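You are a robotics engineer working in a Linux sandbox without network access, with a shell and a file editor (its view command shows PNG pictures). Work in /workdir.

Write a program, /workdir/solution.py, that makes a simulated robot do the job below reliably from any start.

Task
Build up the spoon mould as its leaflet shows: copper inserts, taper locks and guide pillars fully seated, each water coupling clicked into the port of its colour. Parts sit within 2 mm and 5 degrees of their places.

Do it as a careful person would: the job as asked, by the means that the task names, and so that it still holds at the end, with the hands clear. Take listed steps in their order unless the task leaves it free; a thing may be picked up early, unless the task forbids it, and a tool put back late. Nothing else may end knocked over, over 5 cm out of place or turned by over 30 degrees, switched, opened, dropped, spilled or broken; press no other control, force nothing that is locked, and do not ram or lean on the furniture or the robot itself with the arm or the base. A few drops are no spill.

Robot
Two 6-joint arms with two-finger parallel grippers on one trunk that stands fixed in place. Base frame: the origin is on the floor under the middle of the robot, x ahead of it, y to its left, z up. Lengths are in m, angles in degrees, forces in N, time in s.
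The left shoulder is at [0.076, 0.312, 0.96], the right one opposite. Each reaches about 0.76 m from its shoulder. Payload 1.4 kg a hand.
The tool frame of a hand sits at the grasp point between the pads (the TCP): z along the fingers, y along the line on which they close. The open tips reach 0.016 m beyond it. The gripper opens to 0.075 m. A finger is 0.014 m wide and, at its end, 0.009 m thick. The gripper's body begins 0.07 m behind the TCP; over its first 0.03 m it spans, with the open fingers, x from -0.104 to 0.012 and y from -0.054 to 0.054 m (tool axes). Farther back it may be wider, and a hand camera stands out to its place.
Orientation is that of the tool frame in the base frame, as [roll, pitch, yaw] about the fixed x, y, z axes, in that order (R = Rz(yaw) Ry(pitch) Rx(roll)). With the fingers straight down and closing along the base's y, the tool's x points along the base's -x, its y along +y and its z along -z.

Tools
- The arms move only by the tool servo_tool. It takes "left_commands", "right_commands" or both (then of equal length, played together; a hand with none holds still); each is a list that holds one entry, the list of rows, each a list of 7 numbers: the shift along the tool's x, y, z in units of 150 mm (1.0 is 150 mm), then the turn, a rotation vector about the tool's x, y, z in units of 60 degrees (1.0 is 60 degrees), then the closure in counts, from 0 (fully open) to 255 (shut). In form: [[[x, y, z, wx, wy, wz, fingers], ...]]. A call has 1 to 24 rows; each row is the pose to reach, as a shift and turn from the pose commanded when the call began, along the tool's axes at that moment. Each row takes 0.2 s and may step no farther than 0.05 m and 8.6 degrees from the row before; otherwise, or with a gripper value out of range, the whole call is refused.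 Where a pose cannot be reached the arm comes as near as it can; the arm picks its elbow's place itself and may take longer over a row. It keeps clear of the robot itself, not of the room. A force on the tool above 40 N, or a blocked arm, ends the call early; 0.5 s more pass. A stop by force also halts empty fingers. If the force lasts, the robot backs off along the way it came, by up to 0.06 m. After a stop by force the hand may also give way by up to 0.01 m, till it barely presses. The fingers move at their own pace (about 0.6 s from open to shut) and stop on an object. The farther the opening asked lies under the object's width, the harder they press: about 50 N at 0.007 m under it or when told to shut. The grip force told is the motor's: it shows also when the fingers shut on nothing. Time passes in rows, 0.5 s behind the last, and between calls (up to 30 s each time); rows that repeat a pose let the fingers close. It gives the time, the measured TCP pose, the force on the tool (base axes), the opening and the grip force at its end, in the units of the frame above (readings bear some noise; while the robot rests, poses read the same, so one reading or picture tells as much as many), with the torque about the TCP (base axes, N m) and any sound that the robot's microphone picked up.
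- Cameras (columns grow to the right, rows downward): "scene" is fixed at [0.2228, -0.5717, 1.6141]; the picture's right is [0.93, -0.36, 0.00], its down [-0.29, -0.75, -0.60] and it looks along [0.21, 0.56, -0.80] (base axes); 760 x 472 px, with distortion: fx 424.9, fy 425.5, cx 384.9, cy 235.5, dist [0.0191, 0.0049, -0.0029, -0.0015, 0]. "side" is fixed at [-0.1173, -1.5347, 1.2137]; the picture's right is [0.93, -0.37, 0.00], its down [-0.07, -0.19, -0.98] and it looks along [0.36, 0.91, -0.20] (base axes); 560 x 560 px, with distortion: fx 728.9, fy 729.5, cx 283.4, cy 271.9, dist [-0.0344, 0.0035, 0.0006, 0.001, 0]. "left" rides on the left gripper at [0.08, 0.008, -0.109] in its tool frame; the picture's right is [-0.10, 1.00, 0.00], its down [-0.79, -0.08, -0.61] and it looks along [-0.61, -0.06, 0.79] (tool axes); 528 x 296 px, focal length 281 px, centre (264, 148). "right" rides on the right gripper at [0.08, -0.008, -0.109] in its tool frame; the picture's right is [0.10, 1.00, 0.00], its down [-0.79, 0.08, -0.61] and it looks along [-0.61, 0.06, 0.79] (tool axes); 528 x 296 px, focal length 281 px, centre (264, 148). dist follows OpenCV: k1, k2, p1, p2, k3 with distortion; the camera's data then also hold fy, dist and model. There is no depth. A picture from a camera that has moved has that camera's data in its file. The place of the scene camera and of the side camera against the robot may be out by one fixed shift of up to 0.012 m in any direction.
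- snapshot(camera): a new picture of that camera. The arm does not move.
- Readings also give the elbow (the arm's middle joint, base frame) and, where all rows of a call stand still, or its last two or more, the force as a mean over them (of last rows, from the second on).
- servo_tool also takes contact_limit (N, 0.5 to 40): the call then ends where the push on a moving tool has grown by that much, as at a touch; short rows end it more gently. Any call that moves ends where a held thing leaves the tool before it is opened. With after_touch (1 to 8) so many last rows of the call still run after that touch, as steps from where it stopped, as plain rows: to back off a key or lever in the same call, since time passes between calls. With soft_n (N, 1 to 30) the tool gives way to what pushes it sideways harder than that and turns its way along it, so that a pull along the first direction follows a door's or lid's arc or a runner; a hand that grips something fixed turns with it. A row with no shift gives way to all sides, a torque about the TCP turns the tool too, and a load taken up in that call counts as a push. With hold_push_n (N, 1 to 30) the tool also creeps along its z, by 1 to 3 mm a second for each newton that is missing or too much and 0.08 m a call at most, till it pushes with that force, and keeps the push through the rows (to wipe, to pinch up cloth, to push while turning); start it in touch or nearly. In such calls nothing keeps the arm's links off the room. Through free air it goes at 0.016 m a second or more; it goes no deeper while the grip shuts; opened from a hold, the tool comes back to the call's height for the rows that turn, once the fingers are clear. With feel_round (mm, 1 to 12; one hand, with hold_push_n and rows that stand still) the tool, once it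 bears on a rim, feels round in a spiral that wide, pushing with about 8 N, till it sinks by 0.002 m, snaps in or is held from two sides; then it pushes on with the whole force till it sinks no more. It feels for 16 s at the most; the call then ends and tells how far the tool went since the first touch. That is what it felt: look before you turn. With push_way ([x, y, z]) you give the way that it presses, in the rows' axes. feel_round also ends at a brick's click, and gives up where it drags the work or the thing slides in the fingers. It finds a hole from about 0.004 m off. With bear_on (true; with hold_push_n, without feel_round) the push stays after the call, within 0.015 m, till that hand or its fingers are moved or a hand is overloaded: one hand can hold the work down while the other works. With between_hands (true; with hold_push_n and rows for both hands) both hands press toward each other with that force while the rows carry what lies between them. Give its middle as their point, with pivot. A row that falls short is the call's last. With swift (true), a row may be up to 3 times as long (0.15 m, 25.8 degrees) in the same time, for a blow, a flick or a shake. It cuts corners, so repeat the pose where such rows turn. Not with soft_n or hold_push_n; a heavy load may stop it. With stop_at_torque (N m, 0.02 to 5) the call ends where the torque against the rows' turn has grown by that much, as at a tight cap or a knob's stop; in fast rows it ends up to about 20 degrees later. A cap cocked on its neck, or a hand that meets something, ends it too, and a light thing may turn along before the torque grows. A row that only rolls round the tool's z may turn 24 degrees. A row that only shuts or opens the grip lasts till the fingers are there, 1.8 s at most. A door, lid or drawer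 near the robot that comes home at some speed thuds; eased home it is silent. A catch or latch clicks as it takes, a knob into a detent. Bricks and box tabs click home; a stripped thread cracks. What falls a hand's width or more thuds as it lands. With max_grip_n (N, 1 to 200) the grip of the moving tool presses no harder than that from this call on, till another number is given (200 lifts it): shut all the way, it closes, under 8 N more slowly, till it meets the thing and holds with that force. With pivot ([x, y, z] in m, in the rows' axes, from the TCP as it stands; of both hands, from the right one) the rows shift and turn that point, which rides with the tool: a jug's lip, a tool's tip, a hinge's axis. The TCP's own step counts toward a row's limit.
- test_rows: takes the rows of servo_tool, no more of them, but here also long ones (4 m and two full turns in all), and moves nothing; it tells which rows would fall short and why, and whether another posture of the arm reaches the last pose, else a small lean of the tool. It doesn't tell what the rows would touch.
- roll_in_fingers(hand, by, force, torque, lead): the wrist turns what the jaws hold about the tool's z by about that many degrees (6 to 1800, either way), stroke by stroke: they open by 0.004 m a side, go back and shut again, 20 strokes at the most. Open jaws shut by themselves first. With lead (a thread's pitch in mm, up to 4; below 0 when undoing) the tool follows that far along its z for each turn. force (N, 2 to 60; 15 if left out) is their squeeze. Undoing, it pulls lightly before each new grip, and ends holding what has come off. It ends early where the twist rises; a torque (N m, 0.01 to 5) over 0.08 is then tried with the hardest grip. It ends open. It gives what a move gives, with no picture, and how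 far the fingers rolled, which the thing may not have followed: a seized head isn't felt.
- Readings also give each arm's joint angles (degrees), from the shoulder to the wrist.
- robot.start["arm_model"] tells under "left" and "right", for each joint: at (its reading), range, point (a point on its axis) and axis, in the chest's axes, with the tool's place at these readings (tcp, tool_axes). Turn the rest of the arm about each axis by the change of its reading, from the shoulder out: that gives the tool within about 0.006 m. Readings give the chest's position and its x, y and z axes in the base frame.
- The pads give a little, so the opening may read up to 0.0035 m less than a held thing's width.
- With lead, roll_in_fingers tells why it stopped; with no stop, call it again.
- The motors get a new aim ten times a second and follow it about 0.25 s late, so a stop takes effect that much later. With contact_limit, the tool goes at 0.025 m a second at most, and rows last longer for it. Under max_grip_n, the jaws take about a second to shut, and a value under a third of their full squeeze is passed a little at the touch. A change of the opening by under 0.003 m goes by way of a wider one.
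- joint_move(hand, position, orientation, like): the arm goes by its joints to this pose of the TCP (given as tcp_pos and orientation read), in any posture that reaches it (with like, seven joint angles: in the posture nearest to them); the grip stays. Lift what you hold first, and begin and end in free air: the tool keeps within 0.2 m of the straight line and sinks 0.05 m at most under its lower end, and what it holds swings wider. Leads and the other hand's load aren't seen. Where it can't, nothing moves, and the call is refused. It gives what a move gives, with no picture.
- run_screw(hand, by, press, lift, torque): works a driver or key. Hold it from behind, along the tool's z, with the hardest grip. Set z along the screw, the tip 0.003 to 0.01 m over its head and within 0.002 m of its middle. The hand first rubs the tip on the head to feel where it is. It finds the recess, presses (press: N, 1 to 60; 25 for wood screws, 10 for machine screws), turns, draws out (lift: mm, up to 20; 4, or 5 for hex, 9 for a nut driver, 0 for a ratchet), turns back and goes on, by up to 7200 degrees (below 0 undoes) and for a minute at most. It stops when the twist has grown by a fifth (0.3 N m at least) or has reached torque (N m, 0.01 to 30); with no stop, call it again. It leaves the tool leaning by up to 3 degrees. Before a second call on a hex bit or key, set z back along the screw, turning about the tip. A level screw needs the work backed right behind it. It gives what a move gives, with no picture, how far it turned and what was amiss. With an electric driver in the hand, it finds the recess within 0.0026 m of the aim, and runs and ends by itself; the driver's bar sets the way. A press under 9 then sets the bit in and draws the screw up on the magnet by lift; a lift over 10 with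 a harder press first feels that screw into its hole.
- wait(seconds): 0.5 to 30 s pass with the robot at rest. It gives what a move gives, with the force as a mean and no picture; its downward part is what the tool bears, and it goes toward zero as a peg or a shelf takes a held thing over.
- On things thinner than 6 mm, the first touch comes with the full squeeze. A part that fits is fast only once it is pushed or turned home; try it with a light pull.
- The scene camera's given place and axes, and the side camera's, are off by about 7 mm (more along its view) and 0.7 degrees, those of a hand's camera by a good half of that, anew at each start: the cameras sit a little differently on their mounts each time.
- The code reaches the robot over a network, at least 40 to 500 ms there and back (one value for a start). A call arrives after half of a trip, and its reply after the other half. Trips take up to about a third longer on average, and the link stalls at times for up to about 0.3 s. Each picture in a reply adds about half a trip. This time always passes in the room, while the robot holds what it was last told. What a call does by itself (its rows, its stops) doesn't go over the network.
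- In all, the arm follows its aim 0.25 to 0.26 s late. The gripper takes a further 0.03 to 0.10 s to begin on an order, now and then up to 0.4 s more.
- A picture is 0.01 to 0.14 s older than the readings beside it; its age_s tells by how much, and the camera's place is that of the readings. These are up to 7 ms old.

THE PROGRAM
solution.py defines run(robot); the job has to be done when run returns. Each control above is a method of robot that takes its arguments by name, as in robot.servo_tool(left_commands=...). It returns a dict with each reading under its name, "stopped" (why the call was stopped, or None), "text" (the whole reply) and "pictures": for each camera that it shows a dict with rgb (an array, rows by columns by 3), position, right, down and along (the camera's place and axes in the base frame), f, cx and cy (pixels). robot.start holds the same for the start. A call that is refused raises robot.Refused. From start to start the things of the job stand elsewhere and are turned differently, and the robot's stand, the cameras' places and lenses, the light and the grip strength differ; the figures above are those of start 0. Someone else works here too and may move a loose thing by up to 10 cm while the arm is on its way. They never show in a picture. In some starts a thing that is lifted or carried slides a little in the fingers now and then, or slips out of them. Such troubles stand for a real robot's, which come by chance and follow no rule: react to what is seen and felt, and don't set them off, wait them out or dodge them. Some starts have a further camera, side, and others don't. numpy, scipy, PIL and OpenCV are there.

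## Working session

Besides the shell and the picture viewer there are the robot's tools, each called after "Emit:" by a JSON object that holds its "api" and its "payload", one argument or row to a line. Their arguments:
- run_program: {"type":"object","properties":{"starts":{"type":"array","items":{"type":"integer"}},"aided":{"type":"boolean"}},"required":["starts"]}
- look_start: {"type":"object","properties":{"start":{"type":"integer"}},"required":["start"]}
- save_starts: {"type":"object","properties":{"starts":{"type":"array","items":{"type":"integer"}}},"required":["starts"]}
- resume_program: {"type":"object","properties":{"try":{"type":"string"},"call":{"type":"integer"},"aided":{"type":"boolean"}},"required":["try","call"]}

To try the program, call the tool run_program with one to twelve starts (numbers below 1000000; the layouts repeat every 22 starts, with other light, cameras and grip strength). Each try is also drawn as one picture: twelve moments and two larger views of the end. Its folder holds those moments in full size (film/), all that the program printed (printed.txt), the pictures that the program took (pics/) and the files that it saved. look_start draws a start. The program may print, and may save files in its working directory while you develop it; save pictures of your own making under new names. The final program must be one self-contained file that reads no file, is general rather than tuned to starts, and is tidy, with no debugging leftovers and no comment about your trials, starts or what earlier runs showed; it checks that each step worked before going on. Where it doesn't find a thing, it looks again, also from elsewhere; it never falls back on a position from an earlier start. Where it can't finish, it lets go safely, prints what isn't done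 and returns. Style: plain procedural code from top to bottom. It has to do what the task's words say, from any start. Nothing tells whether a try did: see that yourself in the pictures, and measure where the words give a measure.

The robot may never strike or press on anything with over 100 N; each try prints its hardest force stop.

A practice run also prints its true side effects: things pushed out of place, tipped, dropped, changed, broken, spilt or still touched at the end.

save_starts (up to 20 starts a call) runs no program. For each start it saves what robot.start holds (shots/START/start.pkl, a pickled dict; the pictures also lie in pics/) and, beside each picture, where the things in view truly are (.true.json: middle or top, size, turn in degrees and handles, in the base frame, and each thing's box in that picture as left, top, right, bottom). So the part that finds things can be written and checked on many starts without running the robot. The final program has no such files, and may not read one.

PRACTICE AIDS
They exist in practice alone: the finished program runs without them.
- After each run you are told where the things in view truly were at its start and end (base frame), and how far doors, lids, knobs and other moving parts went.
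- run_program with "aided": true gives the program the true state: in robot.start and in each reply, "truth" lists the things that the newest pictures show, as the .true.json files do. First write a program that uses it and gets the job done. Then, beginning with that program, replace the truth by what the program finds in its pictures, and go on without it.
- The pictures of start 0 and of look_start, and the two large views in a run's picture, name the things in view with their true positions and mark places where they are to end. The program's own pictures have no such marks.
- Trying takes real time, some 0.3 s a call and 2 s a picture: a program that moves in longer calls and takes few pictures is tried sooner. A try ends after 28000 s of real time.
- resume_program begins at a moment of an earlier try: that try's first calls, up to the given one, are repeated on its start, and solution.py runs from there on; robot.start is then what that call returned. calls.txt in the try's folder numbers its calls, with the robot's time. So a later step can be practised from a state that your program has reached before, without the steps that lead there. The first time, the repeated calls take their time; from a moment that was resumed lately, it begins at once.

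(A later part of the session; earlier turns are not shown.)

View /workdir/v/a.png

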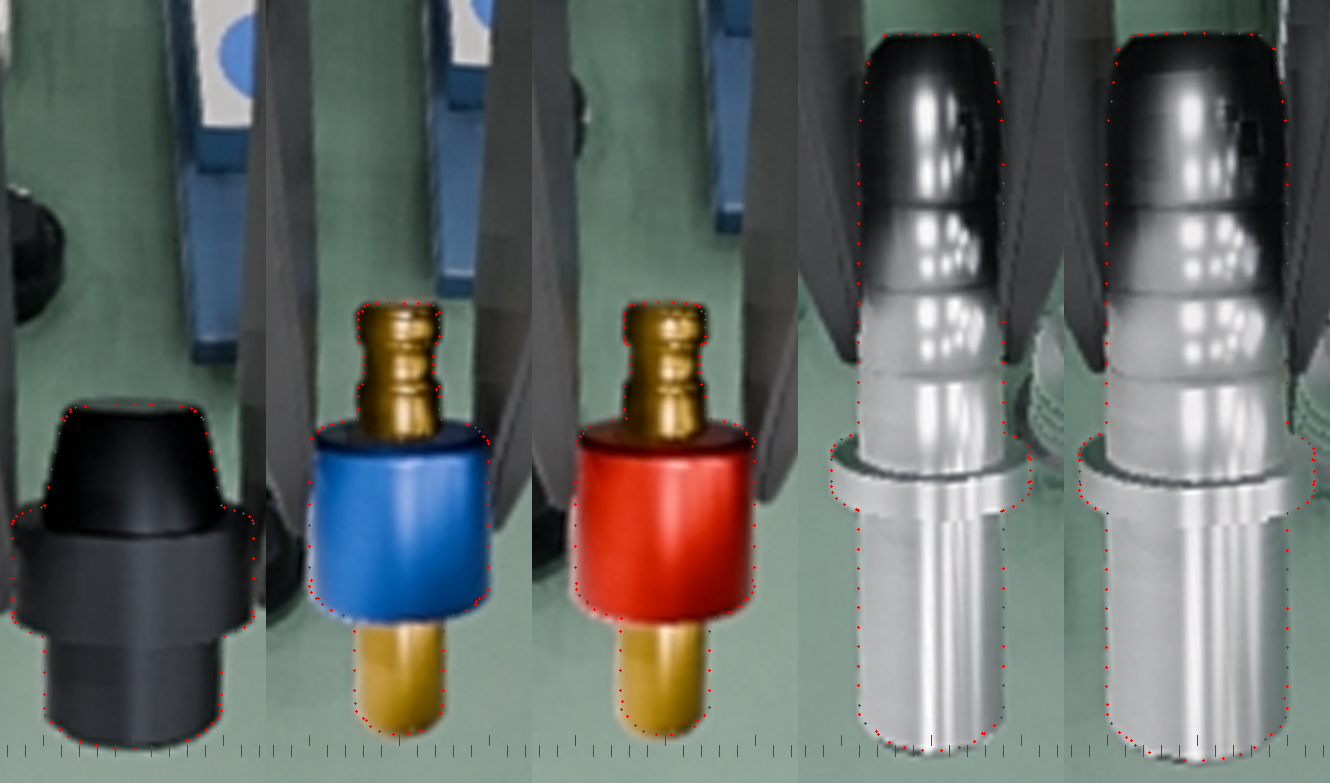

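```bash
cd /workdir; ls; wc -l src/*; cat mk.sh; cat src/1_core.py src/2_move.py
```

```text
__pycache__
base.py
core.py
cr.py
dev.py
exp.py
ld.py
lst.py
mk.sh
mo.py
moulds.pkl
old
partfits.pkl
pics
runs
shots
solution.py
src
start0
sub.py
t10.py
t11.py
t12.py
t13.py
t14.py
t15.py
t4.py
t5.py
t6.py
t7.py
t8.py
t9.py
v
  180 src/1_core.py
  128 src/2_move.py
  200 src/3_see.py
  140 src/4_mould.py
   78 src/5_parts.py
  154 src/6_room.py
   82 src/7_plan.py
   63 src/8_work.py
   51 src/9_test.py
 1076 total
#!/bin/bash
cd /workdir; cat src/[1-9]_*.py > solution.py; cp solution.py core.py; python -c "import core"
"""Build up the spoon mould: inserts, taper locks, water couplings, guide pillars.

All planning is done in the mould's own frame: origin in the middle of the plate's top face,
x towards the leaflet, y towards the water ports, z up. Lengths are in metres unless a name
or comment says mm; joint angles are in degrees.
"""
import math
from types import SimpleNamespace as Record

import cv2
import numpy as np
from scipy.optimize import least_squares
from scipy.spatial.transform import Rotation

MM = 0.001
PLATE_HEIGHT = 0.78
TABLE = -0.040
UP = np.array([0.0, 0.0, 1.0])

# What is known during one run: the robot, its arms, the parts and the places.
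S = Record()


# ---------------------------------------------------------------- geometry

def turn(vector):
    return cv2.Rodrigues(np.asarray(vector, float))[0]


def turn_vector(R):
    return Rotation.from_matrix(R[:3, :3]).as_rotvec()


def rot_x(degrees):
    return turn([math.radians(degrees), 0, 0])


def rot_y(degrees):
    return turn([0, math.radians(degrees), 0])


def rot_z(degrees):
    return turn([0, 0, math.radians(degrees)])


def frame(R=None, p=(0, 0, 0)):
    M = np.eye(4)
    if R is not None:
        M[:3, :3] = R
    M[:3, 3] = p
    return M


def inverse(M):
    return frame(M[:3, :3].T, -M[:3, :3].T @ M[:3, 3])


def apply(M, points):
    return np.asarray(points) @ M[:3, :3].T + M[:3, 3]


def shifted(M, by):
    return frame(M[:3, :3], M[:3, 3] + by)


def twist(x):
    return frame(turn(x[:3]), x[3:6])


def untwist(M):
    return np.r_[turn_vector(M), M[:3, 3]]


def length(v):
    return np.linalg.norm(v, axis=-1)


def bearing(v):
    return math.degrees(math.atan2(v[1], v[0]))


def wrap(degrees):
    return (degrees + 180) % 360 - 180


def lean(M):
    """Angle between a thing's own z axis and the vertical."""
    return math.degrees(math.acos(np.clip(M[2, 2], -1, 1)))


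def hand_axes(heading, tilt):
    """Fingers closing level, leaning from straight down towards the heading by tilt."""
    return rot_z(heading) @ rot_y(-tilt) @ np.diag([-1.0, 1.0, -1.0])


# ---------------------------------------------------------------- arm model

UPPER_ARM, FOREARM, FOREARM_BEND = 0.264, math.hypot(0.245, 0.06), math.atan2(0.06, 0.245)
WRIST_TO_TCP = np.array([0.044, 0.0, 0.1663])
JOINT_LOW = np.array([-140, -80, 30, -82, 10, -112])
JOINT_HIGH = np.array([165, 110, 165, 82, 170, 112])
CAMERA_MOUNT = frame(Rotation.from_matrix([[-0.0977, -0.7871, -0.6091], [0.9952, -0.0773, -0.0598],
                                           [0.0, -0.6120, 0.7909]]).as_matrix(), [0.0803, 0.0077, -0.1089])


def links(side, q):
    """Elbow, wrist and tool pose in the base frame for six joint angles."""
    R = rot_z(-side * q[0])
    shoulder = np.array([0.06, 0.3 * side, 0.96]) + R @ [0.02, 0, 0]
    R = R @ rot_y(q[1])
    elbow = shoulder + R @ [0, 0, UPPER_ARM]
    R = R @ rot_y(q[2] - 90)
    wrist = elbow + R @ [0.245, 0, 0.06]
    R = R @ rot_y(q[3])
    flange = wrist + R @ [0.074, 0, 0]
    R = R @ rot_z(side * (q[4] - 90)) @ rot_x(-side * q[5]) @ rot_y(90)
    return elbow, wrist, frame(R, flange + R @ WRIST_TO_TCP)


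def forward(side, q):
    return links(side, q)[2]


def backward(side, M):
    """Joint angles for a tool pose in the base frame, or None if it is out of reach."""
    w = M[:3, 3] - M[:3, :3] @ WRIST_TO_TCP - [0.06, 0.3 * side, 0.96]
    swing = bearing(w)
    R = rot_z(-swing) @ M[:3, :3]
    pitch = math.atan2(-R[2, 2], R[0, 2])
    yaw = math.degrees(math.asin(np.clip(R[1, 2], -1, 1)))
    out = math.hypot(w[0], w[1]) - 0.02 - 0.074 * math.cos(pitch)
    rise = w[2] + 0.074 * math.sin(pitch)
    cosine = (out ** 2 + rise ** 2 - UPPER_ARM ** 2 - FOREARM ** 2) / (2 * UPPER_ARM * FOREARM)
    if abs(cosine) > 1:
        return None
    bend = math.acos(cosine)
    q2 = math.atan2(out, rise) - math.atan2(FOREARM * math.sin(bend), UPPER_ARM + FOREARM * cosine)
    q3 = bend + FOREARM_BEND
    R = (rot_y(math.degrees(pitch)) @ rot_z(yaw)).T @ R
    return np.array([-side * swing, math.degrees(q2), math.degrees(q3), math.degrees(pitch - q2 - q3) + 90,
                     90 + side * yaw, -side * math.degrees(math.atan2(R[1, 0], -R[2, 0]))])


def tool_pose(arm, q=None):
    """Where the tool truly is, in the mould's frame, at the given or the last read joint angles."""
    return arm.fix @ arm.base @ forward(arm.side, (arm.q if q is None else q) + arm.offset) @ arm.wrist


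def joints_for(arm, M):
    """Joint readings that put the tool truly at M, or None."""
    q = backward(arm.side, inverse(arm.fix @ arm.base) @ M @ inverse(arm.wrist))
    if q is None:
        return None
    q = q - arm.offset
    return q if (q > JOINT_LOW).all() and (q < JOINT_HIGH).all() else None


def point_rates(arm, q, point):
    """How a point of the tool moves per degree of each joint (3 by 6)."""
    here = apply(tool_pose(arm, q), point)
    return np.array([apply(tool_pose(arm, q + 0.01 * step), point) - here for step in np.eye(6)]).T / 0.01


def shoulder_of(arm):
    return apply(arm.base, [0.06, 0.3 * arm.side, 0.96])


def other_arm(arm):
    return S.arms[arm is S.arms[0]]


def new_arm(name, side):
    mirror = np.diag([1.0, side, 1.0, 1.0])
    mount = mirror @ CAMERA_MOUNT @ np.diag([side, 1.0, 1.0, 1.0])
    return Record(name=name, side=side, mount=mount, base=None, offset=np.zeros(6), wrist=np.eye(4), fix=np.eye(4),
                  calibration=np.zeros(18), sights=[], reading=np.zeros(6), slack=np.zeros(6), q=None, aim=None,
                  closure=0, width=0.075, reply=None, held=None,
                  drag={1: np.array([0.35, 1.6, 1.1, 1.0, 1.1, 1.0]), -1: np.array([0.35, 1.9, 1.1, 1.0, 1.1, 1.0])})


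# ---------------------------------------------------------------- moving an arm

# The joints are springs with dry friction: an aim has to lie beyond the wanted angle by the
# joint's drag, and by the give under whatever load the hand bears.
STIFFNESS = np.array([80.0, 80.0, 80.0, 10.0, 10.0, 10.0])
PLAY = np.array([0.13, 0.11, 0.10, 0.08, 0.12, 0.0])


def read(reply):
    for arm in S.arms:
        R = Rotation.from_euler('xyz', reply[arm.name + '_orientation'], degrees=True).as_matrix()
        q = backward(arm.side, frame(R, reply[arm.name + '_tcp_pos']))
        q = np.delete(reply[arm.name + '_joint angles'], 2) if q is None else q
        arm.slack = np.clip(arm.slack + q - arm.reading, -PLAY, PLAY)
        arm.reading, arm.q, arm.width = q, q - arm.slack, reply[arm.name + '_gripper_width']
    return reply


def joint_move(arm, M):
    """Go to a pose of the base frame by the robot's own joint move, which also resets the aim."""
    angles = Rotation.from_matrix(M[:3, :3]).as_euler('xyz', degrees=True)
    arm.reply = read(S.robot.joint_move(hand=arm.name, position=M[:3, 3].tolist(), orientation=angles.tolist()))
    arm.aim = backward(arm.side, M)


def drive(arm, aims, **options):
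    """Play a list of joint aims, a row each or more where the step is long. False if stopped."""
    steps, last = [], arm.aim
    for aim in aims:
        for count in range(1, 200):
            part = [last + (aim - last) * i / count for i in range(count + 1)]
            poses = [forward(arm.side, q) for q in part]
            moves = np.array([untwist(inverse(a) @ b) for a, b in zip(poses, poses[1:])])
            if length(moves[:, 3:]).max() < 0.048 and length(moves[:, :3]).max() < math.radians(8.3):
                break
        steps += part[1:]
        last = aim
    for first in range(0, len(steps), 20):
        batch = steps[first:first + 20]
        back = inverse(forward(arm.side, arm.aim))
        moves = [untwist(back @ forward(arm.side, q)) for q in batch]
        rows = [(m[3:] / 0.15).tolist() + (m[:3] / math.radians(60)).tolist() + [arm.closure] for m in moves]
        arm.reply = read(S.robot.servo_tool(**{arm.name + '_commands': [rows]}, **options))
        arm.aim = batch[-1]
        S.log.append(('drive', arm.name, arm.aim, arm.reading, arm.reply[arm.name + '_ft_force'], arm.reply[arm.name + '_ft_torque'], arm.reply['stopped'])); said(arm.reply) #DEV
        if arm.reply['stopped']:
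            return False
    return True


def give(arm, q, push=0.0, point=(0, 0, 0)):
    """Extra joint aim that carries the held part and pushes a point of the tool down by push newtons."""
    torque = -push * point_rates(arm, q, point)[2] if push else np.zeros(6)
    if arm.held is not None:
        torque = torque + arm.held.shape.weight * point_rates(arm, q, arm.held.in_hand[:3, 3])[2]
    return np.degrees(np.degrees(torque) / STIFFNESS)


def drag(arm, way):
    return (arm.drag[1] * (1 + way) - arm.drag[-1] * (1 - way)) / 2


def follow(arm, path, learning=0.3, **options):
    """Move through joint angles, leading each joint by its drag, and learn the drag from where it ends."""
    aims, last, way, run = [], arm.q, np.zeros(6), np.zeros(6)
    for q in path:
        step = q - last
        moves = np.abs(step) > 0.12
        run = np.where(moves & (np.sign(step) != way), 0, run) + np.abs(step) * moves
        way = np.where(moves, np.sign(step), way)
        last = np.where(moves, q, last)
        aims.append(last + drag(arm, way) + give(arm, q))
    arrived = drive(arm, aims + aims[-1:], **options)
    arm.slack = np.where(arrived & (run > 0.5), way * PLAY, arm.slack)
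    arm.q = arm.reading - arm.slack
    short = (last - arm.q) * way
    S.log.append(('follow', arm.name, last, aims[-1], arm.q, way, run, arm.held and arm.held.shape.weight)) #DEV
    for sign in (1, -1):
        learn = arrived & (way == sign) & (run > 1.0) & (np.abs(short) < 1.5)
        arm.drag[sign] = np.clip(arm.drag[sign] + learning * short * learn, 0.1, 3.0)
    return arrived


def joint_line(start, end, step=7.0):
    count = max(1, math.ceil(np.abs(end - start).max() / step))
    return [start + (end - start) * i / count for i in range(1, count + 1)]



def straight(arm, start, end, step=0.012):
    """Joint angles along a straight way between two tool poses, or None."""
    move = untwist(inverse(start) @ end)
    count = max(1, math.ceil(max(length(move[3:]) / step, length(move[:3]) / 0.08)))
    path = [joints_for(arm, start @ twist(move * i / count)) for i in range(1, count + 1)]
    return None if any(q is None for q in path) else path


def closure_for(width):
    return int(np.clip(round(255 * (1 - width / 0.075)), 0, 255))


def set_grip(arm, width, force=200):
    arm.closure = closure_for(width)
    return drive(arm, [arm.aim], max_grip_n=force)


def settle(arm, point, target, tolerance=0.0006):
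    """Aim a point of the tool with the two light wrist joints, so that the shoulder alone lowers it onto the target.

    Returns the joint angles at the target. Each try backs off and comes in from the same side.
    """
    bias = np.zeros(6)
    for tries_left in range(6, -1, -1):
        q = arm.q.copy()
        for _ in range(2):
            rates = point_rates(arm, q, point)
            q[[1, 3, 4]] += np.linalg.solve(rates[:, [1, 3, 4]], target - apply(tool_pose(arm, q), point))
        above = np.where([0, 0, 0, 1, 1, 0], q, arm.q)
        miss = rates * (above - arm.q)
        S.log.append(('settle', arm.name, length(miss.sum(1)) / MM)); print('   settle', (above - arm.q)[3:5].round(2), (length(miss.sum(1)) / MM).round(2)) #DEV
        if length(miss.sum(1)) < tolerance or not tries_left:
            return q
        back = np.r_[0, 0, 0, np.sign(rates[2, 3:5]) * (length(miss[:, 3:5].T) > tolerance / 2), 0]
        above = np.where(back != 0, q, arm.q)
        follow(arm, [above + bias + share * back for share in (1.0, 1.3, 0.6, 0)], learning=0)
        bias += 0.6 * (above - arm.q) * (back != 0)
```

```bash
cd /workdir; cat src/3_see.py src/4_mould.py src/5_parts.py
```

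```text
# ---------------------------------------------------------------- pictures and edge fitting

# Corners of one finger in the tool's frame with the grip shut (mm), and the edges that show against the room.
FINGER = np.array([[7, 0, 16], [7, 2.6, 16], [-7, 0, 16], [7, 7.3, -10.6], [7, 22.5, -47], [-42, 1.4, -27.3],
                   [7, 24, -72], [7, 2, -72], [-78, 2, -72]], float)
FINGER_EDGES = [(1, 3, 10, -1), (3, 4, 12, -1), (0, 2, 4, 1), (2, 5, 14, 1), (0, 1, 1, -1)]


def make_view(picture):
    rgb = picture['rgb']
    focal = np.array([picture['f'], picture.get('fy', picture['f'])])
    centre = np.array([picture['cx'], picture['cy']]) - 0.5
    if picture.get('dist') is not None:
        K = np.array([[focal[0], 0, centre[0]], [0, focal[1], centre[1]], [0, 0, 1]])
        rgb = cv2.undistort(rgb, K, np.array(picture['dist'], float))
    axes = Rotation.from_matrix(np.array([picture['right'], picture['down'], picture['along']]).T).as_matrix()
    free = np.zeros(rgb.shape[:2], np.uint8)
    free[3:-3, 3:-3] = 1
    image = cv2.GaussianBlur(np.sqrt(rgb.astype(np.float32) * 255), (0, 0), 0.6)
    return Record(rgb=rgb, image=image, ridges=edge_field(image, 0.8, 1.3), free=free, focal=focal, centre=centre,
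                  pose=frame(axes, picture['position']))


def edge_field(image, before, after):
    """Edge direction (as a doubled angle) weighted by a saturating edge strength."""
    smooth = cv2.GaussianBlur(image, (0, 0), before)
    gx, gy = cv2.Sobel(smooth, -1, 1, 0) / 8, cv2.Sobel(smooth, -1, 0, 1) / 8
    a, b = (gx * gx - gy * gy).sum(2), 2 * (gx * gy).sum(2)
    return cv2.GaussianBlur(np.dstack([a, b]) / (np.hypot(a, b) + 25)[..., None], (0, 0), after)


def project(view, points):
    local = apply(inverse(view.pose), points)
    return local[..., :2] / np.maximum(local[..., 2:], 0.005) * view.focal + view.centre


def sample(image, pixels):
    """Values of an image at pixel places of any shape; zero outside."""
    flat = pixels.reshape(-1, 2).astype(np.float32)
    padded = np.pad(flat, ((0, -len(flat) % 1024), (0, 0))).reshape(-1, 1024, 2)
    values = cv2.remap(image, padded, None, cv2.INTER_LINEAR)
    return values.reshape(-1, *image.shape[2:])[:len(flat)].reshape(*pixels.shape[:-1], *image.shape[2:])


def cover(view, points, margin=4):
    """Take the picture of a convex body out of what a view may use."""
    hull = cv2.convexHull(np.clip(project(view, points), -4000, 4000).round().astype(np.int32))
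    cv2.fillConvexPoly(view.free, hull, 0)
    cv2.polylines(view.free, [hull], True, 0, 2 * margin)


def corners(low, high):
    return np.array([[x, y, z] for x in (low[0], high[0]) for y in (low[1], high[1]) for z in (low[2], high[2])], float)


def cover_fingers(view, margin):
    half = view.width / MM / 2
    bar = corners((-10, half - 36, -100), (9, half + 24, -64)) * [1, view.arm.side, 1]
    finger = FINGER + [0, half, 0]
    for body in (finger[[0, 1, 2, 3, 5]], finger[[0, 3, 4, 5, 6, 7, 8]]):
        for mirror in (1, -1):
            cover(view, apply(view.pose @ inverse(view.arm.mount), body * [1, mirror, 1] * MM), margin)
    for body in (bar, corners((-30, -50, -95), (8, 50, -73))):
        cover(view, apply(view.pose @ inverse(view.arm.mount), body * MM), margin)


def hand_view(arm, margin=4):
    view = make_view(S.robot.snapshot(camera=arm.name)['pictures'][arm.name])
    view.arm, view.q, view.width, view.pose = arm, arm.q, arm.width, tool_pose(arm) @ arm.mount
    if margin:
        cover_fingers(view, margin)
    S.views.append(view) #DEV
    return view


def line(a, b, count, sign=0):
    """Edge points as rows of place (mm), direction and sign: 1 if it is brighter on the right of the way."""
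    a, b = np.array(a, float), np.array(b, float)
    along = 0.06 + 0.88 * (np.arange(count) + 0.5) / count
    return np.c_[a + (b - a) * along[:, None], np.tile((b - a) / length(b - a), (count, 1)), np.full(count, sign)]


def loop(points, z, spacing, sign=0):
    pairs = zip(points, np.roll(points, -1, 0))
    return np.vstack([line([*a, z], [*b, z], max(2, round(math.dist(a, b) / spacing)), sign) for a, b in pairs])


def oblong(low, high, z, spacing, sign=0):
    return loop(np.array([low[:2], (high[0], low[1]), high[:2], (low[0], high[1])]), z, spacing, sign)


def ring(centre, radius, count, sign=0):
    a = np.arange(count) * 2 * math.pi / count
    spokes = np.c_[np.cos(a), np.sin(a), 0 * a]
    return np.c_[centre + radius * spokes, np.cross(UP, spokes), np.full(count, sign)]


def hidden_by(boxes, points, eye):
    """Which points lie behind any of these boxes, seen from the eye."""
    way = eye - points + 1e-9
    hidden = np.zeros(points.shape[:-1], bool)
    for low, high in boxes:
        a, b = (np.array(low) - points) / way, (np.array(high) - points) / way
        hidden |= np.maximum(np.minimum(a, b).max(-1), 0) < np.maximum(a, b).min(-1)
    return hidden


def edge_pixels(view, outline, pose):
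    """A thing's edge points in space and in the picture, with their normals there and their signs."""
    edges = outline(apply(inverse(pose), view.pose[:3, 3]) / MM)
    points = apply(pose, edges[:, :3] * MM)
    pixels = project(view, points)
    way = project(view, points + 1e-4 * edges[:, 3:6] @ pose[:3, :3].T) - pixels
    way /= length(way)[:, None] + 1e-12
    return points, pixels, np.c_[-way[:, 1], way[:, 0]], edges[:, 6]


def match_edges(view, pixels, normals, signs, reach):
    """Distance along each normal to the likeliest edge within reach, and how far to trust it."""
    steps = np.arange(-reach - 1, reach + 1.01, 0.5)
    rays = pixels[:, None] + normals[:, None] * steps[:, None]
    across = (normals[:, ::-1] * [1, -1])[:, None]
    profile = sum(sample(view.image, rays + across * k) for k in (-1, 0, 1)) / 3
    change = profile[:, 2:] - profile[:, :-2]
    size, steps = length(change), steps[2:-2]
    peak = (size[:, 1:-1] >= size[:, 2:]) & (size[:, 1:-1] > size[:, :-2])
    peak &= (change.sum(2)[:, 1:-1] * signs[:, None] >= 0) & (sample(view.free, rays[:, 2:-2]) > 0)
    merit = peak * np.sqrt(size[:, 1:-1]) * np.exp(-0.5 * (steps / reach) ** 2)
    best, each = merit.argmax(1), np.arange(len(pixels))
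    before, top, after = size[each, best], size[each, best + 1], size[each, best + 2]
    distance = steps[best] + 0.25 * np.clip((before - after) / np.minimum(before - 2 * top + after, -1e-6), -1, 1)
    return distance, (merit.max(1) > 0) * np.clip((top - 2) / 6, 0, 1)


def fit(views, outline, pose, axes, spread, reaches=(5, 4, 3, 2, 2)):
    """Move a thing till its edges lie on those in the views.

    It turns about and shifts along `axes`; spread says how far it is expected to (3 angles, 3 lengths).
    """
    prior = np.diag(1 / np.r_[np.radians(spread[:3]), spread[3:]] ** 2)
    start, total = inverse(axes) @ pose, np.zeros(6)
    for reach in reaches:
        rates, gaps, trust = [], [], []
        for view in views:
            points, pixels, normals, signs = edge_pixels(view, outline, pose)
            gap, weight = match_edges(view, pixels, normals, signs, reach)
            local = apply(inverse(view.pose), points)
            depth = np.maximum(local[:, 2:], 0.005)
            slope = normals * view.focal / depth
            slope = np.c_[slope, -(slope * local[:, :2] / depth).sum(1)] @ view.pose[:3, :3].T @ axes[:3, :3]
            shown = sample(view.free, pixels) > 0
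            rates.append(np.c_[np.cross(apply(inverse(axes), points) - total[3:], slope), slope][shown])
            gaps.append(gap[shown])
            trust.append(weight[shown])
        rates, gaps, trust, step = np.vstack(rates), np.concatenate(gaps), np.concatenate(trust), np.zeros(6)
        for _ in range(6):
            weight = trust / (1 + ((gaps - rates @ step) / (reach / 2.5)) ** 2) ** 2 / 0.6 ** 2
            information = rates.T @ (rates * weight[:, None])
            step = np.linalg.solve(information + prior, rates.T @ (weight * gaps) - prior @ total)
        total = total + step
        pose = axes @ twist(total) @ start
    share = (trust * (np.abs(gaps) < 1.0)).sum() / max(len(gaps), 1)
    return Record(pose=pose, share=share, count=len(gaps), information=information, moved=total)


def edge_scores(view, outline, pose, moves):
    """For each of many rigid moves of a thing: the summed edge support, and the number of points in view."""
    points, _, normals, _ = edge_pixels(view, outline, pose)
    pixels = project(view, points @ moves[:, :3, :3].transpose(0, 2, 1) + moves[:, None, :3, 3])
    doubled = np.c_[normals[:, 0] ** 2 - normals[:, 1] ** 2, 2 * normals[:, 0] * normals[:, 1]]
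    shown = sample(view.free, pixels)
    return ((sample(view.ridges, pixels) * doubled).sum(2) * shown).sum(1), shown.sum(1)


def move_grid(axes, *ranges):
    """Rigid moves on a grid of three turns (degrees) about and three shifts along these axes."""
    grid = np.stack(np.meshgrid(*ranges, indexing='ij'), -1).reshape(-1, 6)
    moves = np.tile(np.eye(4), (len(grid), 1, 1))
    moves[:, :3, :3] = Rotation.from_rotvec(grid[:, :3], degrees=True).as_matrix()
    moves[:, :3, 3] = grid[:, 3:]
    return axes @ moves @ inverse(axes)


def span(limit, step):
    return np.arange(-round(limit / step), round(limit / step) + 1) * step


def search(views, outline, pose, moves, axes, spread, tries=4):
    """Fit from the best supported of the moves; return the fit that explains most edges."""
    score = sum(edge_scores(view, outline, pose, moves)[0] for view in views)
    probe = np.vstack([edge_pixels(views[0], outline, pose)[0][::9]])
    pixels = project(views[0], probe @ moves[:, :3, :3].transpose(0, 2, 1) + moves[:, None, :3, 3])
    fits = []
    for _ in range(tries):
        best = score.argmax()
        fits.append(fit(views, outline, moves[best] @ pose, moves[best] @ axes, spread, (6, 4, 3, 2, 2)))
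        score[np.median(length(pixels - pixels[best]), axis=1) < 4] = -1e9
    return max(fits, key=lambda found: found.share * found.count)


# ---------------------------------------------------------------- the mould and the calibration

# Solid blocks of the mould and the two racks beside it: low and high corner, mm.
PLATE = ((-90, -122, -40), (90, 122, 0))
RUNNER = ((-48.2, -12.9, 0), (48.2, 12.9, 10.9))
MANIFOLD = ((-44.4, 127.6, -40), (44.4, 168, -5.9))
BED = ((-90, -146, -40), (90, 171, -26.2))
RACKS = [((-100, -248.6, -40), (100, -200, -13.6)), ((-3.2, 214.1, -40), (93.4, 255, -20))]
# The next work place: its rig, its leaflet and its hoses.
NEIGHBOURS = [((15, -800, -40), (130, -338, 35)), ((150, -800, -40), (360, -410, 230)), ((-195, -800, -40), (-40, -415, -24))]
TABLE_LOW, TABLE_HIGH = np.array([-235, -420]), np.array([300, 315])


def new_places():
    """Where the parts go, in the order of the leaflet; mouth is the middle of the opening (mm)."""
    rows = [('insert', (x, y, 0)) for x in (31, -31) for y in (47, -47)]
    rows += [('lock', (72, 0, 0)), ('lock', (-72, 0, 0)), ('red', (24, 147.8, -5.9)), ('blue', (-24, 147.8, -5.9))]
    rows += [('pillar', (66, 102, 0)), ('pillar', (66, -102, 0)), ('pillar', (-66, 102, 0)), ('thick', (-66, -102, 0))]
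    return [Record(kind=kind, mouth=np.array(mouth, float), part=None) for kind, mouth in rows]


def rim(edges, chamfer, eye):
    """The dark edge of a chamfered opening: the chamfer's foot where its face shows, else its top."""
    inward = np.cross(UP, edges[:, 3:6])
    shows = ((eye - edges[:, :3]) * (inward + UP)).sum(1) > 0
    edges[:, :3] -= chamfer * np.where(shows[:, None], UP, inward)
    return edges


def mould_outline(eye):
    edges = [oblong(*PLATE, 0, 9), oblong(*RUNNER, RUNNER[1][2], 8), oblong(*MANIFOLD, MANIFOLD[1][2], 8, -1),
             line((-90, -120, -26.2), (-90, 120, -26.2), 20), line((-85, -146, -26.2), (85, -146, -26.2), 14),
             line((-85, 171, -26.2), (-55, 171, -26.2), 5)]
    blocks = [RUNNER, MANIFOLD, (PLATE[0], (90, 122, -3))]
    for place in S.places:
        x, y, _ = place.mouth
        if place.kind == 'insert':
            low, high = (x - 19.2, y - 31.2, 0), (x + 19.2, y + 31.2, 11)
            sides = oblong(low, high, 11 if place.part else 0, 6.5, -1 if place.part else 1)
            sides = sides[(sides[:, :2] - [x, y]) @ [-1, 1] * np.sign(y) < 40]
            edges.append(sides * [1, 1, 1, 1, 1, 1, 0] if place.part else rim(sides, 1.5, eye))
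            blocks += [(low, high)] * bool(place.part)
        elif place.kind in ('red', 'blue'):
            edges.append(ring(place.mouth, 15.1, 18, 1))
        elif not place.part:
            edges.append(rim(ring(place.mouth, 7.9 if place.kind == 'pillar' else 9.9, 16, 1), 1.3, eye))
        if place.part and place.kind != 'insert':
            blocks.append((place.mouth - [12, 12, 1], place.mouth + [12, 12, 52 if place.kind in ('pillar', 'thick') else 30]))
    edges = np.vstack(edges)
    return edges[~hidden_by([(np.add(low, 0.3), np.add(high, -0.3)) for low, high in blocks], edges[:, :3], eye)]


def find_mould(view):
    """The mould's pose in the base frame from a fixed camera's picture, or None."""
    cell, half = 0.003, 54
    x, y = np.meshgrid(np.arange(0.1, 1.0, cell), np.arange(-0.6, 0.6, cell))
    above = sample(view.image, project(view, np.dstack([x, y, np.full_like(x, PLATE_HEIGHT)])))
    field = edge_field(above, 0.3, 0.6)
    edges = mould_outline(np.array([0, 0, 1000.0]))
    edges = edges[np.abs(edges[:, 2]) < 3]
    found = []
    for yaw in range(-90, 90, 3):
        cells = np.round(edges[:, :3] @ rot_z(yaw).T * MM / cell).astype(int) + half
        way = edges[:, 3:6] @ rot_z(yaw).T
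        pattern = np.zeros((2 * half + 1, 2 * half + 1, 2), np.float32)
        pattern[cells[:, 1], cells[:, 0]] = np.c_[way[:, 1] ** 2 - way[:, 0] ** 2, -2 * way[:, 0] * way[:, 1]]
        _, score, _, (i, j) = cv2.minMaxLoc(cv2.matchTemplate(field, pattern, cv2.TM_CCORR))
        for flip in (0, 180):
            pose = frame(rot_z(yaw + flip), [x[0, i + half], y[j + half, 0], PLATE_HEIGHT])
            found.append((score / len(edges) + 0.3 * np.clip(port_contrast(view, pose), -0.3, 0.3), pose))
    pose = max(found, key=lambda pair: pair[0])[1]
    best = fit([view], mould_outline, pose, pose, [0.7, 0.7, 3, 0.01, 0.01, 0.005], (3, 2, 2, 1.5))
    S.log.append(('mould', best.share, port_contrast(view, best.pose))) #DEV
    return best.pose if best.share > 0.45 and port_contrast(view, best.pose) > 0.1 else None


def port_contrast(view, pose):
    """How much redder the red port's ring is than the blue one's."""
    colours = [sample(view.image, project(view, apply(pose, ring(place.mouth, 11, 16)[:, :3] * MM))).mean(0)
               for place in S.places if place.kind in ('red', 'blue')]
    red, blue = [(c[0] - c[2]) / (c.mean() + 1) for c in colours]
    return red - blue


def finger_outline(eye):
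    return np.vstack([line((FINGER[a] + [0, 37.5, 0]) * [1, m, 1], (FINGER[b] + [0, 37.5, 0]) * [1, m, 1], count, sign * m)
                      for m in (1, -1) for a, b, count, sign in FINGER_EDGES])


def measure_mount(arm, views):
    """Where the camera sits on the hand, from pictures of the open fingers. False if they are not found."""
    bare = [Record(**{**vars(view), 'pose': arm.mount, 'free': np.ones_like(view.free)}) for view in views]
    axes = frame(arm.mount[:3, :3])
    moves = move_grid(axes, 0, 0, 0, span(0.010, MM), span(0.010, MM), span(0.018, 3 * MM))
    found = search(bare, finger_outline, np.eye(4), moves, axes, [0.3, 0.3, 0.3, 0.005, 0.005, 0.008], 2)
    S.log.append(('mount', arm.name, found.share)) #DEV
    if found.share > 0.6:
        arm.mount = inverse(found.pose) @ arm.mount
    return found.share > 0.6


def sight_mould(view, lost=False):
    """Correct a hand view's pose by the mould in it, and keep that for the calibration. False if not seen."""
    camera = view.pose
    if lost:
        moves = move_grid(camera, span(8, 0.5), span(8, 0.5), span(6, 3), 0, 0, 0)
        found = search([view], mould_outline, np.eye(4), moves, camera, [3, 3, 3, 0.02, 0.02, 0.02], 6)
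    else:
        found = fit([view], mould_outline, np.eye(4), camera, [0.6, 0.6, 0.6, 0.003, 0.003, 0.003], (6, 4, 3, 2, 2))
    good = found.share > 0.55 and found.count > 70
    S.log.append(('sight', view.arm.name, lost, found.share, found.count, untwist(inverse(camera) @ found.pose @ camera))) #DEV
    if good:
        view.pose = inverse(found.pose) @ camera
        floor = np.diag(np.r_[np.radians([0.15] * 3), [0.0007] * 3] ** 2)
        scatter = np.linalg.inv(found.information + np.eye(6)) + floor
        view.arm.sights.append(Record(q=view.q, pose=view.pose, weight=np.linalg.inv(np.linalg.cholesky(scatter))))
    return good


def calibrate(arm):
    """Fit where an arm stands, its joint offsets and the set of its hand to its sightings of the mould."""
    usual = np.r_[0, math.radians(-0.8), np.zeros(13), -0.0015, 0, -0.002]
    spread = np.r_[np.radians([0.5, 0.6, 1.5]), 0.012, 0.012, 0.003, [1.8] * 6, np.radians([0.2] * 3), [0.001] * 3]
    shoulder = frame(p=[0.06, 0.3 * arm.side, 0.96])

    def misfit(scaled):
        x = usual + scaled * spread
        arm.base = twist(np.r_[0, 0, x[2:6]]) @ S.base @ shoulder @ frame(turn([x[0], x[1], 0])) @ inverse(shoulder)
        arm.offset, arm.wrist = x[6:12], twist(x[12:])
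        errors = []
        for sight in arm.sights:
            gap = inverse(sight.pose) @ arm.base @ forward(arm.side, sight.q + arm.offset) @ arm.wrist @ arm.mount
            error = sight.weight @ np.r_[cv2.Rodrigues(gap[:3, :3])[0].ravel(), gap[:3, 3]]
            errors.append(error / (1 + (error @ error) / 30) ** 0.25)
        return np.concatenate(errors + [scaled])

    arm.calibration = least_squares(misfit, arm.calibration, method='lm', max_nfev=200, xtol=1e-4, ftol=1e-4).x
    misfit(arm.calibration)


# ---------------------------------------------------------------- the parts

def turned_outline(profile, sign):
    """Outline of a turned part with this profile of (height, radius), mm. The outside is to the right of the way."""
    heights, radii = np.array(profile, float).T
    slopes = np.arctan2(np.diff(radii), np.diff(heights) + 1e-9)
    bulges = np.diff(np.r_[math.pi / 2, slopes, -math.pi / 2]) < -0.3
    rims = np.vstack([ring((0, 0, z), r, max(14, round(3 * r))) for z, r in zip(heights[bulges], radii[bulges])])
    depths = np.linspace(-1, 1, 49)[:, None] ** 3 * 40 + np.linspace(-1, 1, 49)[:, None] * 20

    def outline(eye):
        edges, out = [rims], [rims[:, :3] * [1, 1, 0]]
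        for (z0, r0), (z1, r1) in zip(profile, profile[1:]):
            cosine = (r0 + (r1 - r0) / max(z1 - z0, 1e-6) * (eye[2] - z0)) / max(length(eye[:2]), 1e-6)
            if z1 - z0 > 2.9 and abs(cosine) < 1:
                for way in (1, -1):
                    spoke = rot_z(bearing(eye) + way * math.degrees(math.acos(cosine)))[:, 0]
                    edges.append(line(spoke * r0 + UP * z0, spoke * r1 + UP * z1, max(3, round((z1 - z0) / 2.5)), 0))
                    out.append(np.tile(spoke, (len(edges[-1]), 1)))
        edges, out = np.vstack(edges), np.vstack(out)
        sight = (edges[:, :3] - eye) / length(edges[:, :3] - eye)[:, None]
        rays = edges[:, None, :3] + sight[:, None] * depths
        inside = length(rays[..., :2]) < np.interp(rays[..., 2], heights + 1e-6 * np.arange(len(heights)), radii, 0, 0) - 0.3
        edges[:, 3:6] *= np.sign((np.cross(sight, edges[:, 3:6]) * out).sum(1) + 1e-9)[:, None]
        edges[:, 6] = sign
        return edges[~inside.any(1)]

    return outline


def turned_shape(profile, bodies, weight, sign=0):
    """bodies are the plain cylinders that stand for it when keeping clear: bottom, top and radius."""
    points = np.vstack([ring((0, 0, z), r, 10)[:, :3] for a, b, r in bodies for z in np.linspace(a, b, 2 + int(b - a) // 10)])
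    return Record(outline=turned_outline(profile, sign), points=points * MM, weight=weight, height=profile[-1][0] * MM,
                  bodies=bodies, boxes=[((-r, -r, a), (r, r, b)) for a, b, r in bodies])


def pillar_shape(r, weight):
    profile = [(0, r - 1.5), (1.5, r), (26, r), (26, r + 3), (30, r + 3), (30, r), (65, r), (74.5, r - 1.3), (76, r - 2.8)]
    return turned_shape(profile, [(0, 26, r), (26, 30, r + 3), (30, 76, r)], weight)


def coupling_shape():
    profile = [(0, 3.6), (1.5, 4.9), (14, 4.9), (14, 9), (15, 9.9), (31, 9.9), (32, 9), (32, 4.5), (37, 4.5), (38, 3.8),
               (41, 3.8), (42, 4.5), (45.2, 4.5), (46, 3.8)]
    return turned_shape(profile, [(0, 14, 5), (14, 32, 10), (32, 46, 4.5)], 0.4)


# An insert seen from above, with its bowl towards +x (mm).
INSERT = np.array([(-31, -19), (31, -19), (31, 8), (20, 19), (-31, 19)], float)
INSERT_HEIGHT = 24


def insert_outline(eye):
    ways = np.roll(INSERT, -1, 0) - INSERT
    facing = ((eye[:2] - INSERT) * ways[:, ::-1] * [1, -1]).sum(1) > 0
    edges = []
    for i, (a, b) in enumerate(zip(INSERT, np.roll(INSERT, -1, 0))):
        for z, seen in ((INSERT_HEIGHT, eye[2] > INSERT_HEIGHT), (0.8, eye[2] < 0)):
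            if seen or facing[i]:
                edges.append(line([*a, z], [*b, z], round(math.dist(a, b) / 3.5)))
        if facing[i] != facing[i - 1]:
            edges.append(line([*a, 0], [*a, INSERT_HEIGHT], 8))
    return np.vstack(edges)


def insert_shape():
    box = ((-31, -19, 0), (31, 19, INSERT_HEIGHT))
    points = np.vstack([loop(INSERT, z, 9)[:, :3] for z in (0, 12, 24)] + [np.c_[INSERT, np.full(5, z)] for z in (0, 24)])
    return Record(outline=insert_outline, points=points * MM, weight=4.0, height=INSERT_HEIGHT * MM, boxes=[box])


SHAPES = {'insert': insert_shape(), 'red': coupling_shape(), 'blue': coupling_shape(),
          'lock': turned_shape([(0, 8.5), (1.3, 9.8), (12, 9.8), (12, 13.3), (22.2, 13.3), (22.2, 10.2), (33.5, 7.8), (34.4, 7)],
                               [(0, 12, 10), (12, 22, 13.5), (22, 35, 10.5)], 1.0, 1),
          'pillar': pillar_shape(8, 1.2), 'thick': pillar_shape(10, 1.8)}
```

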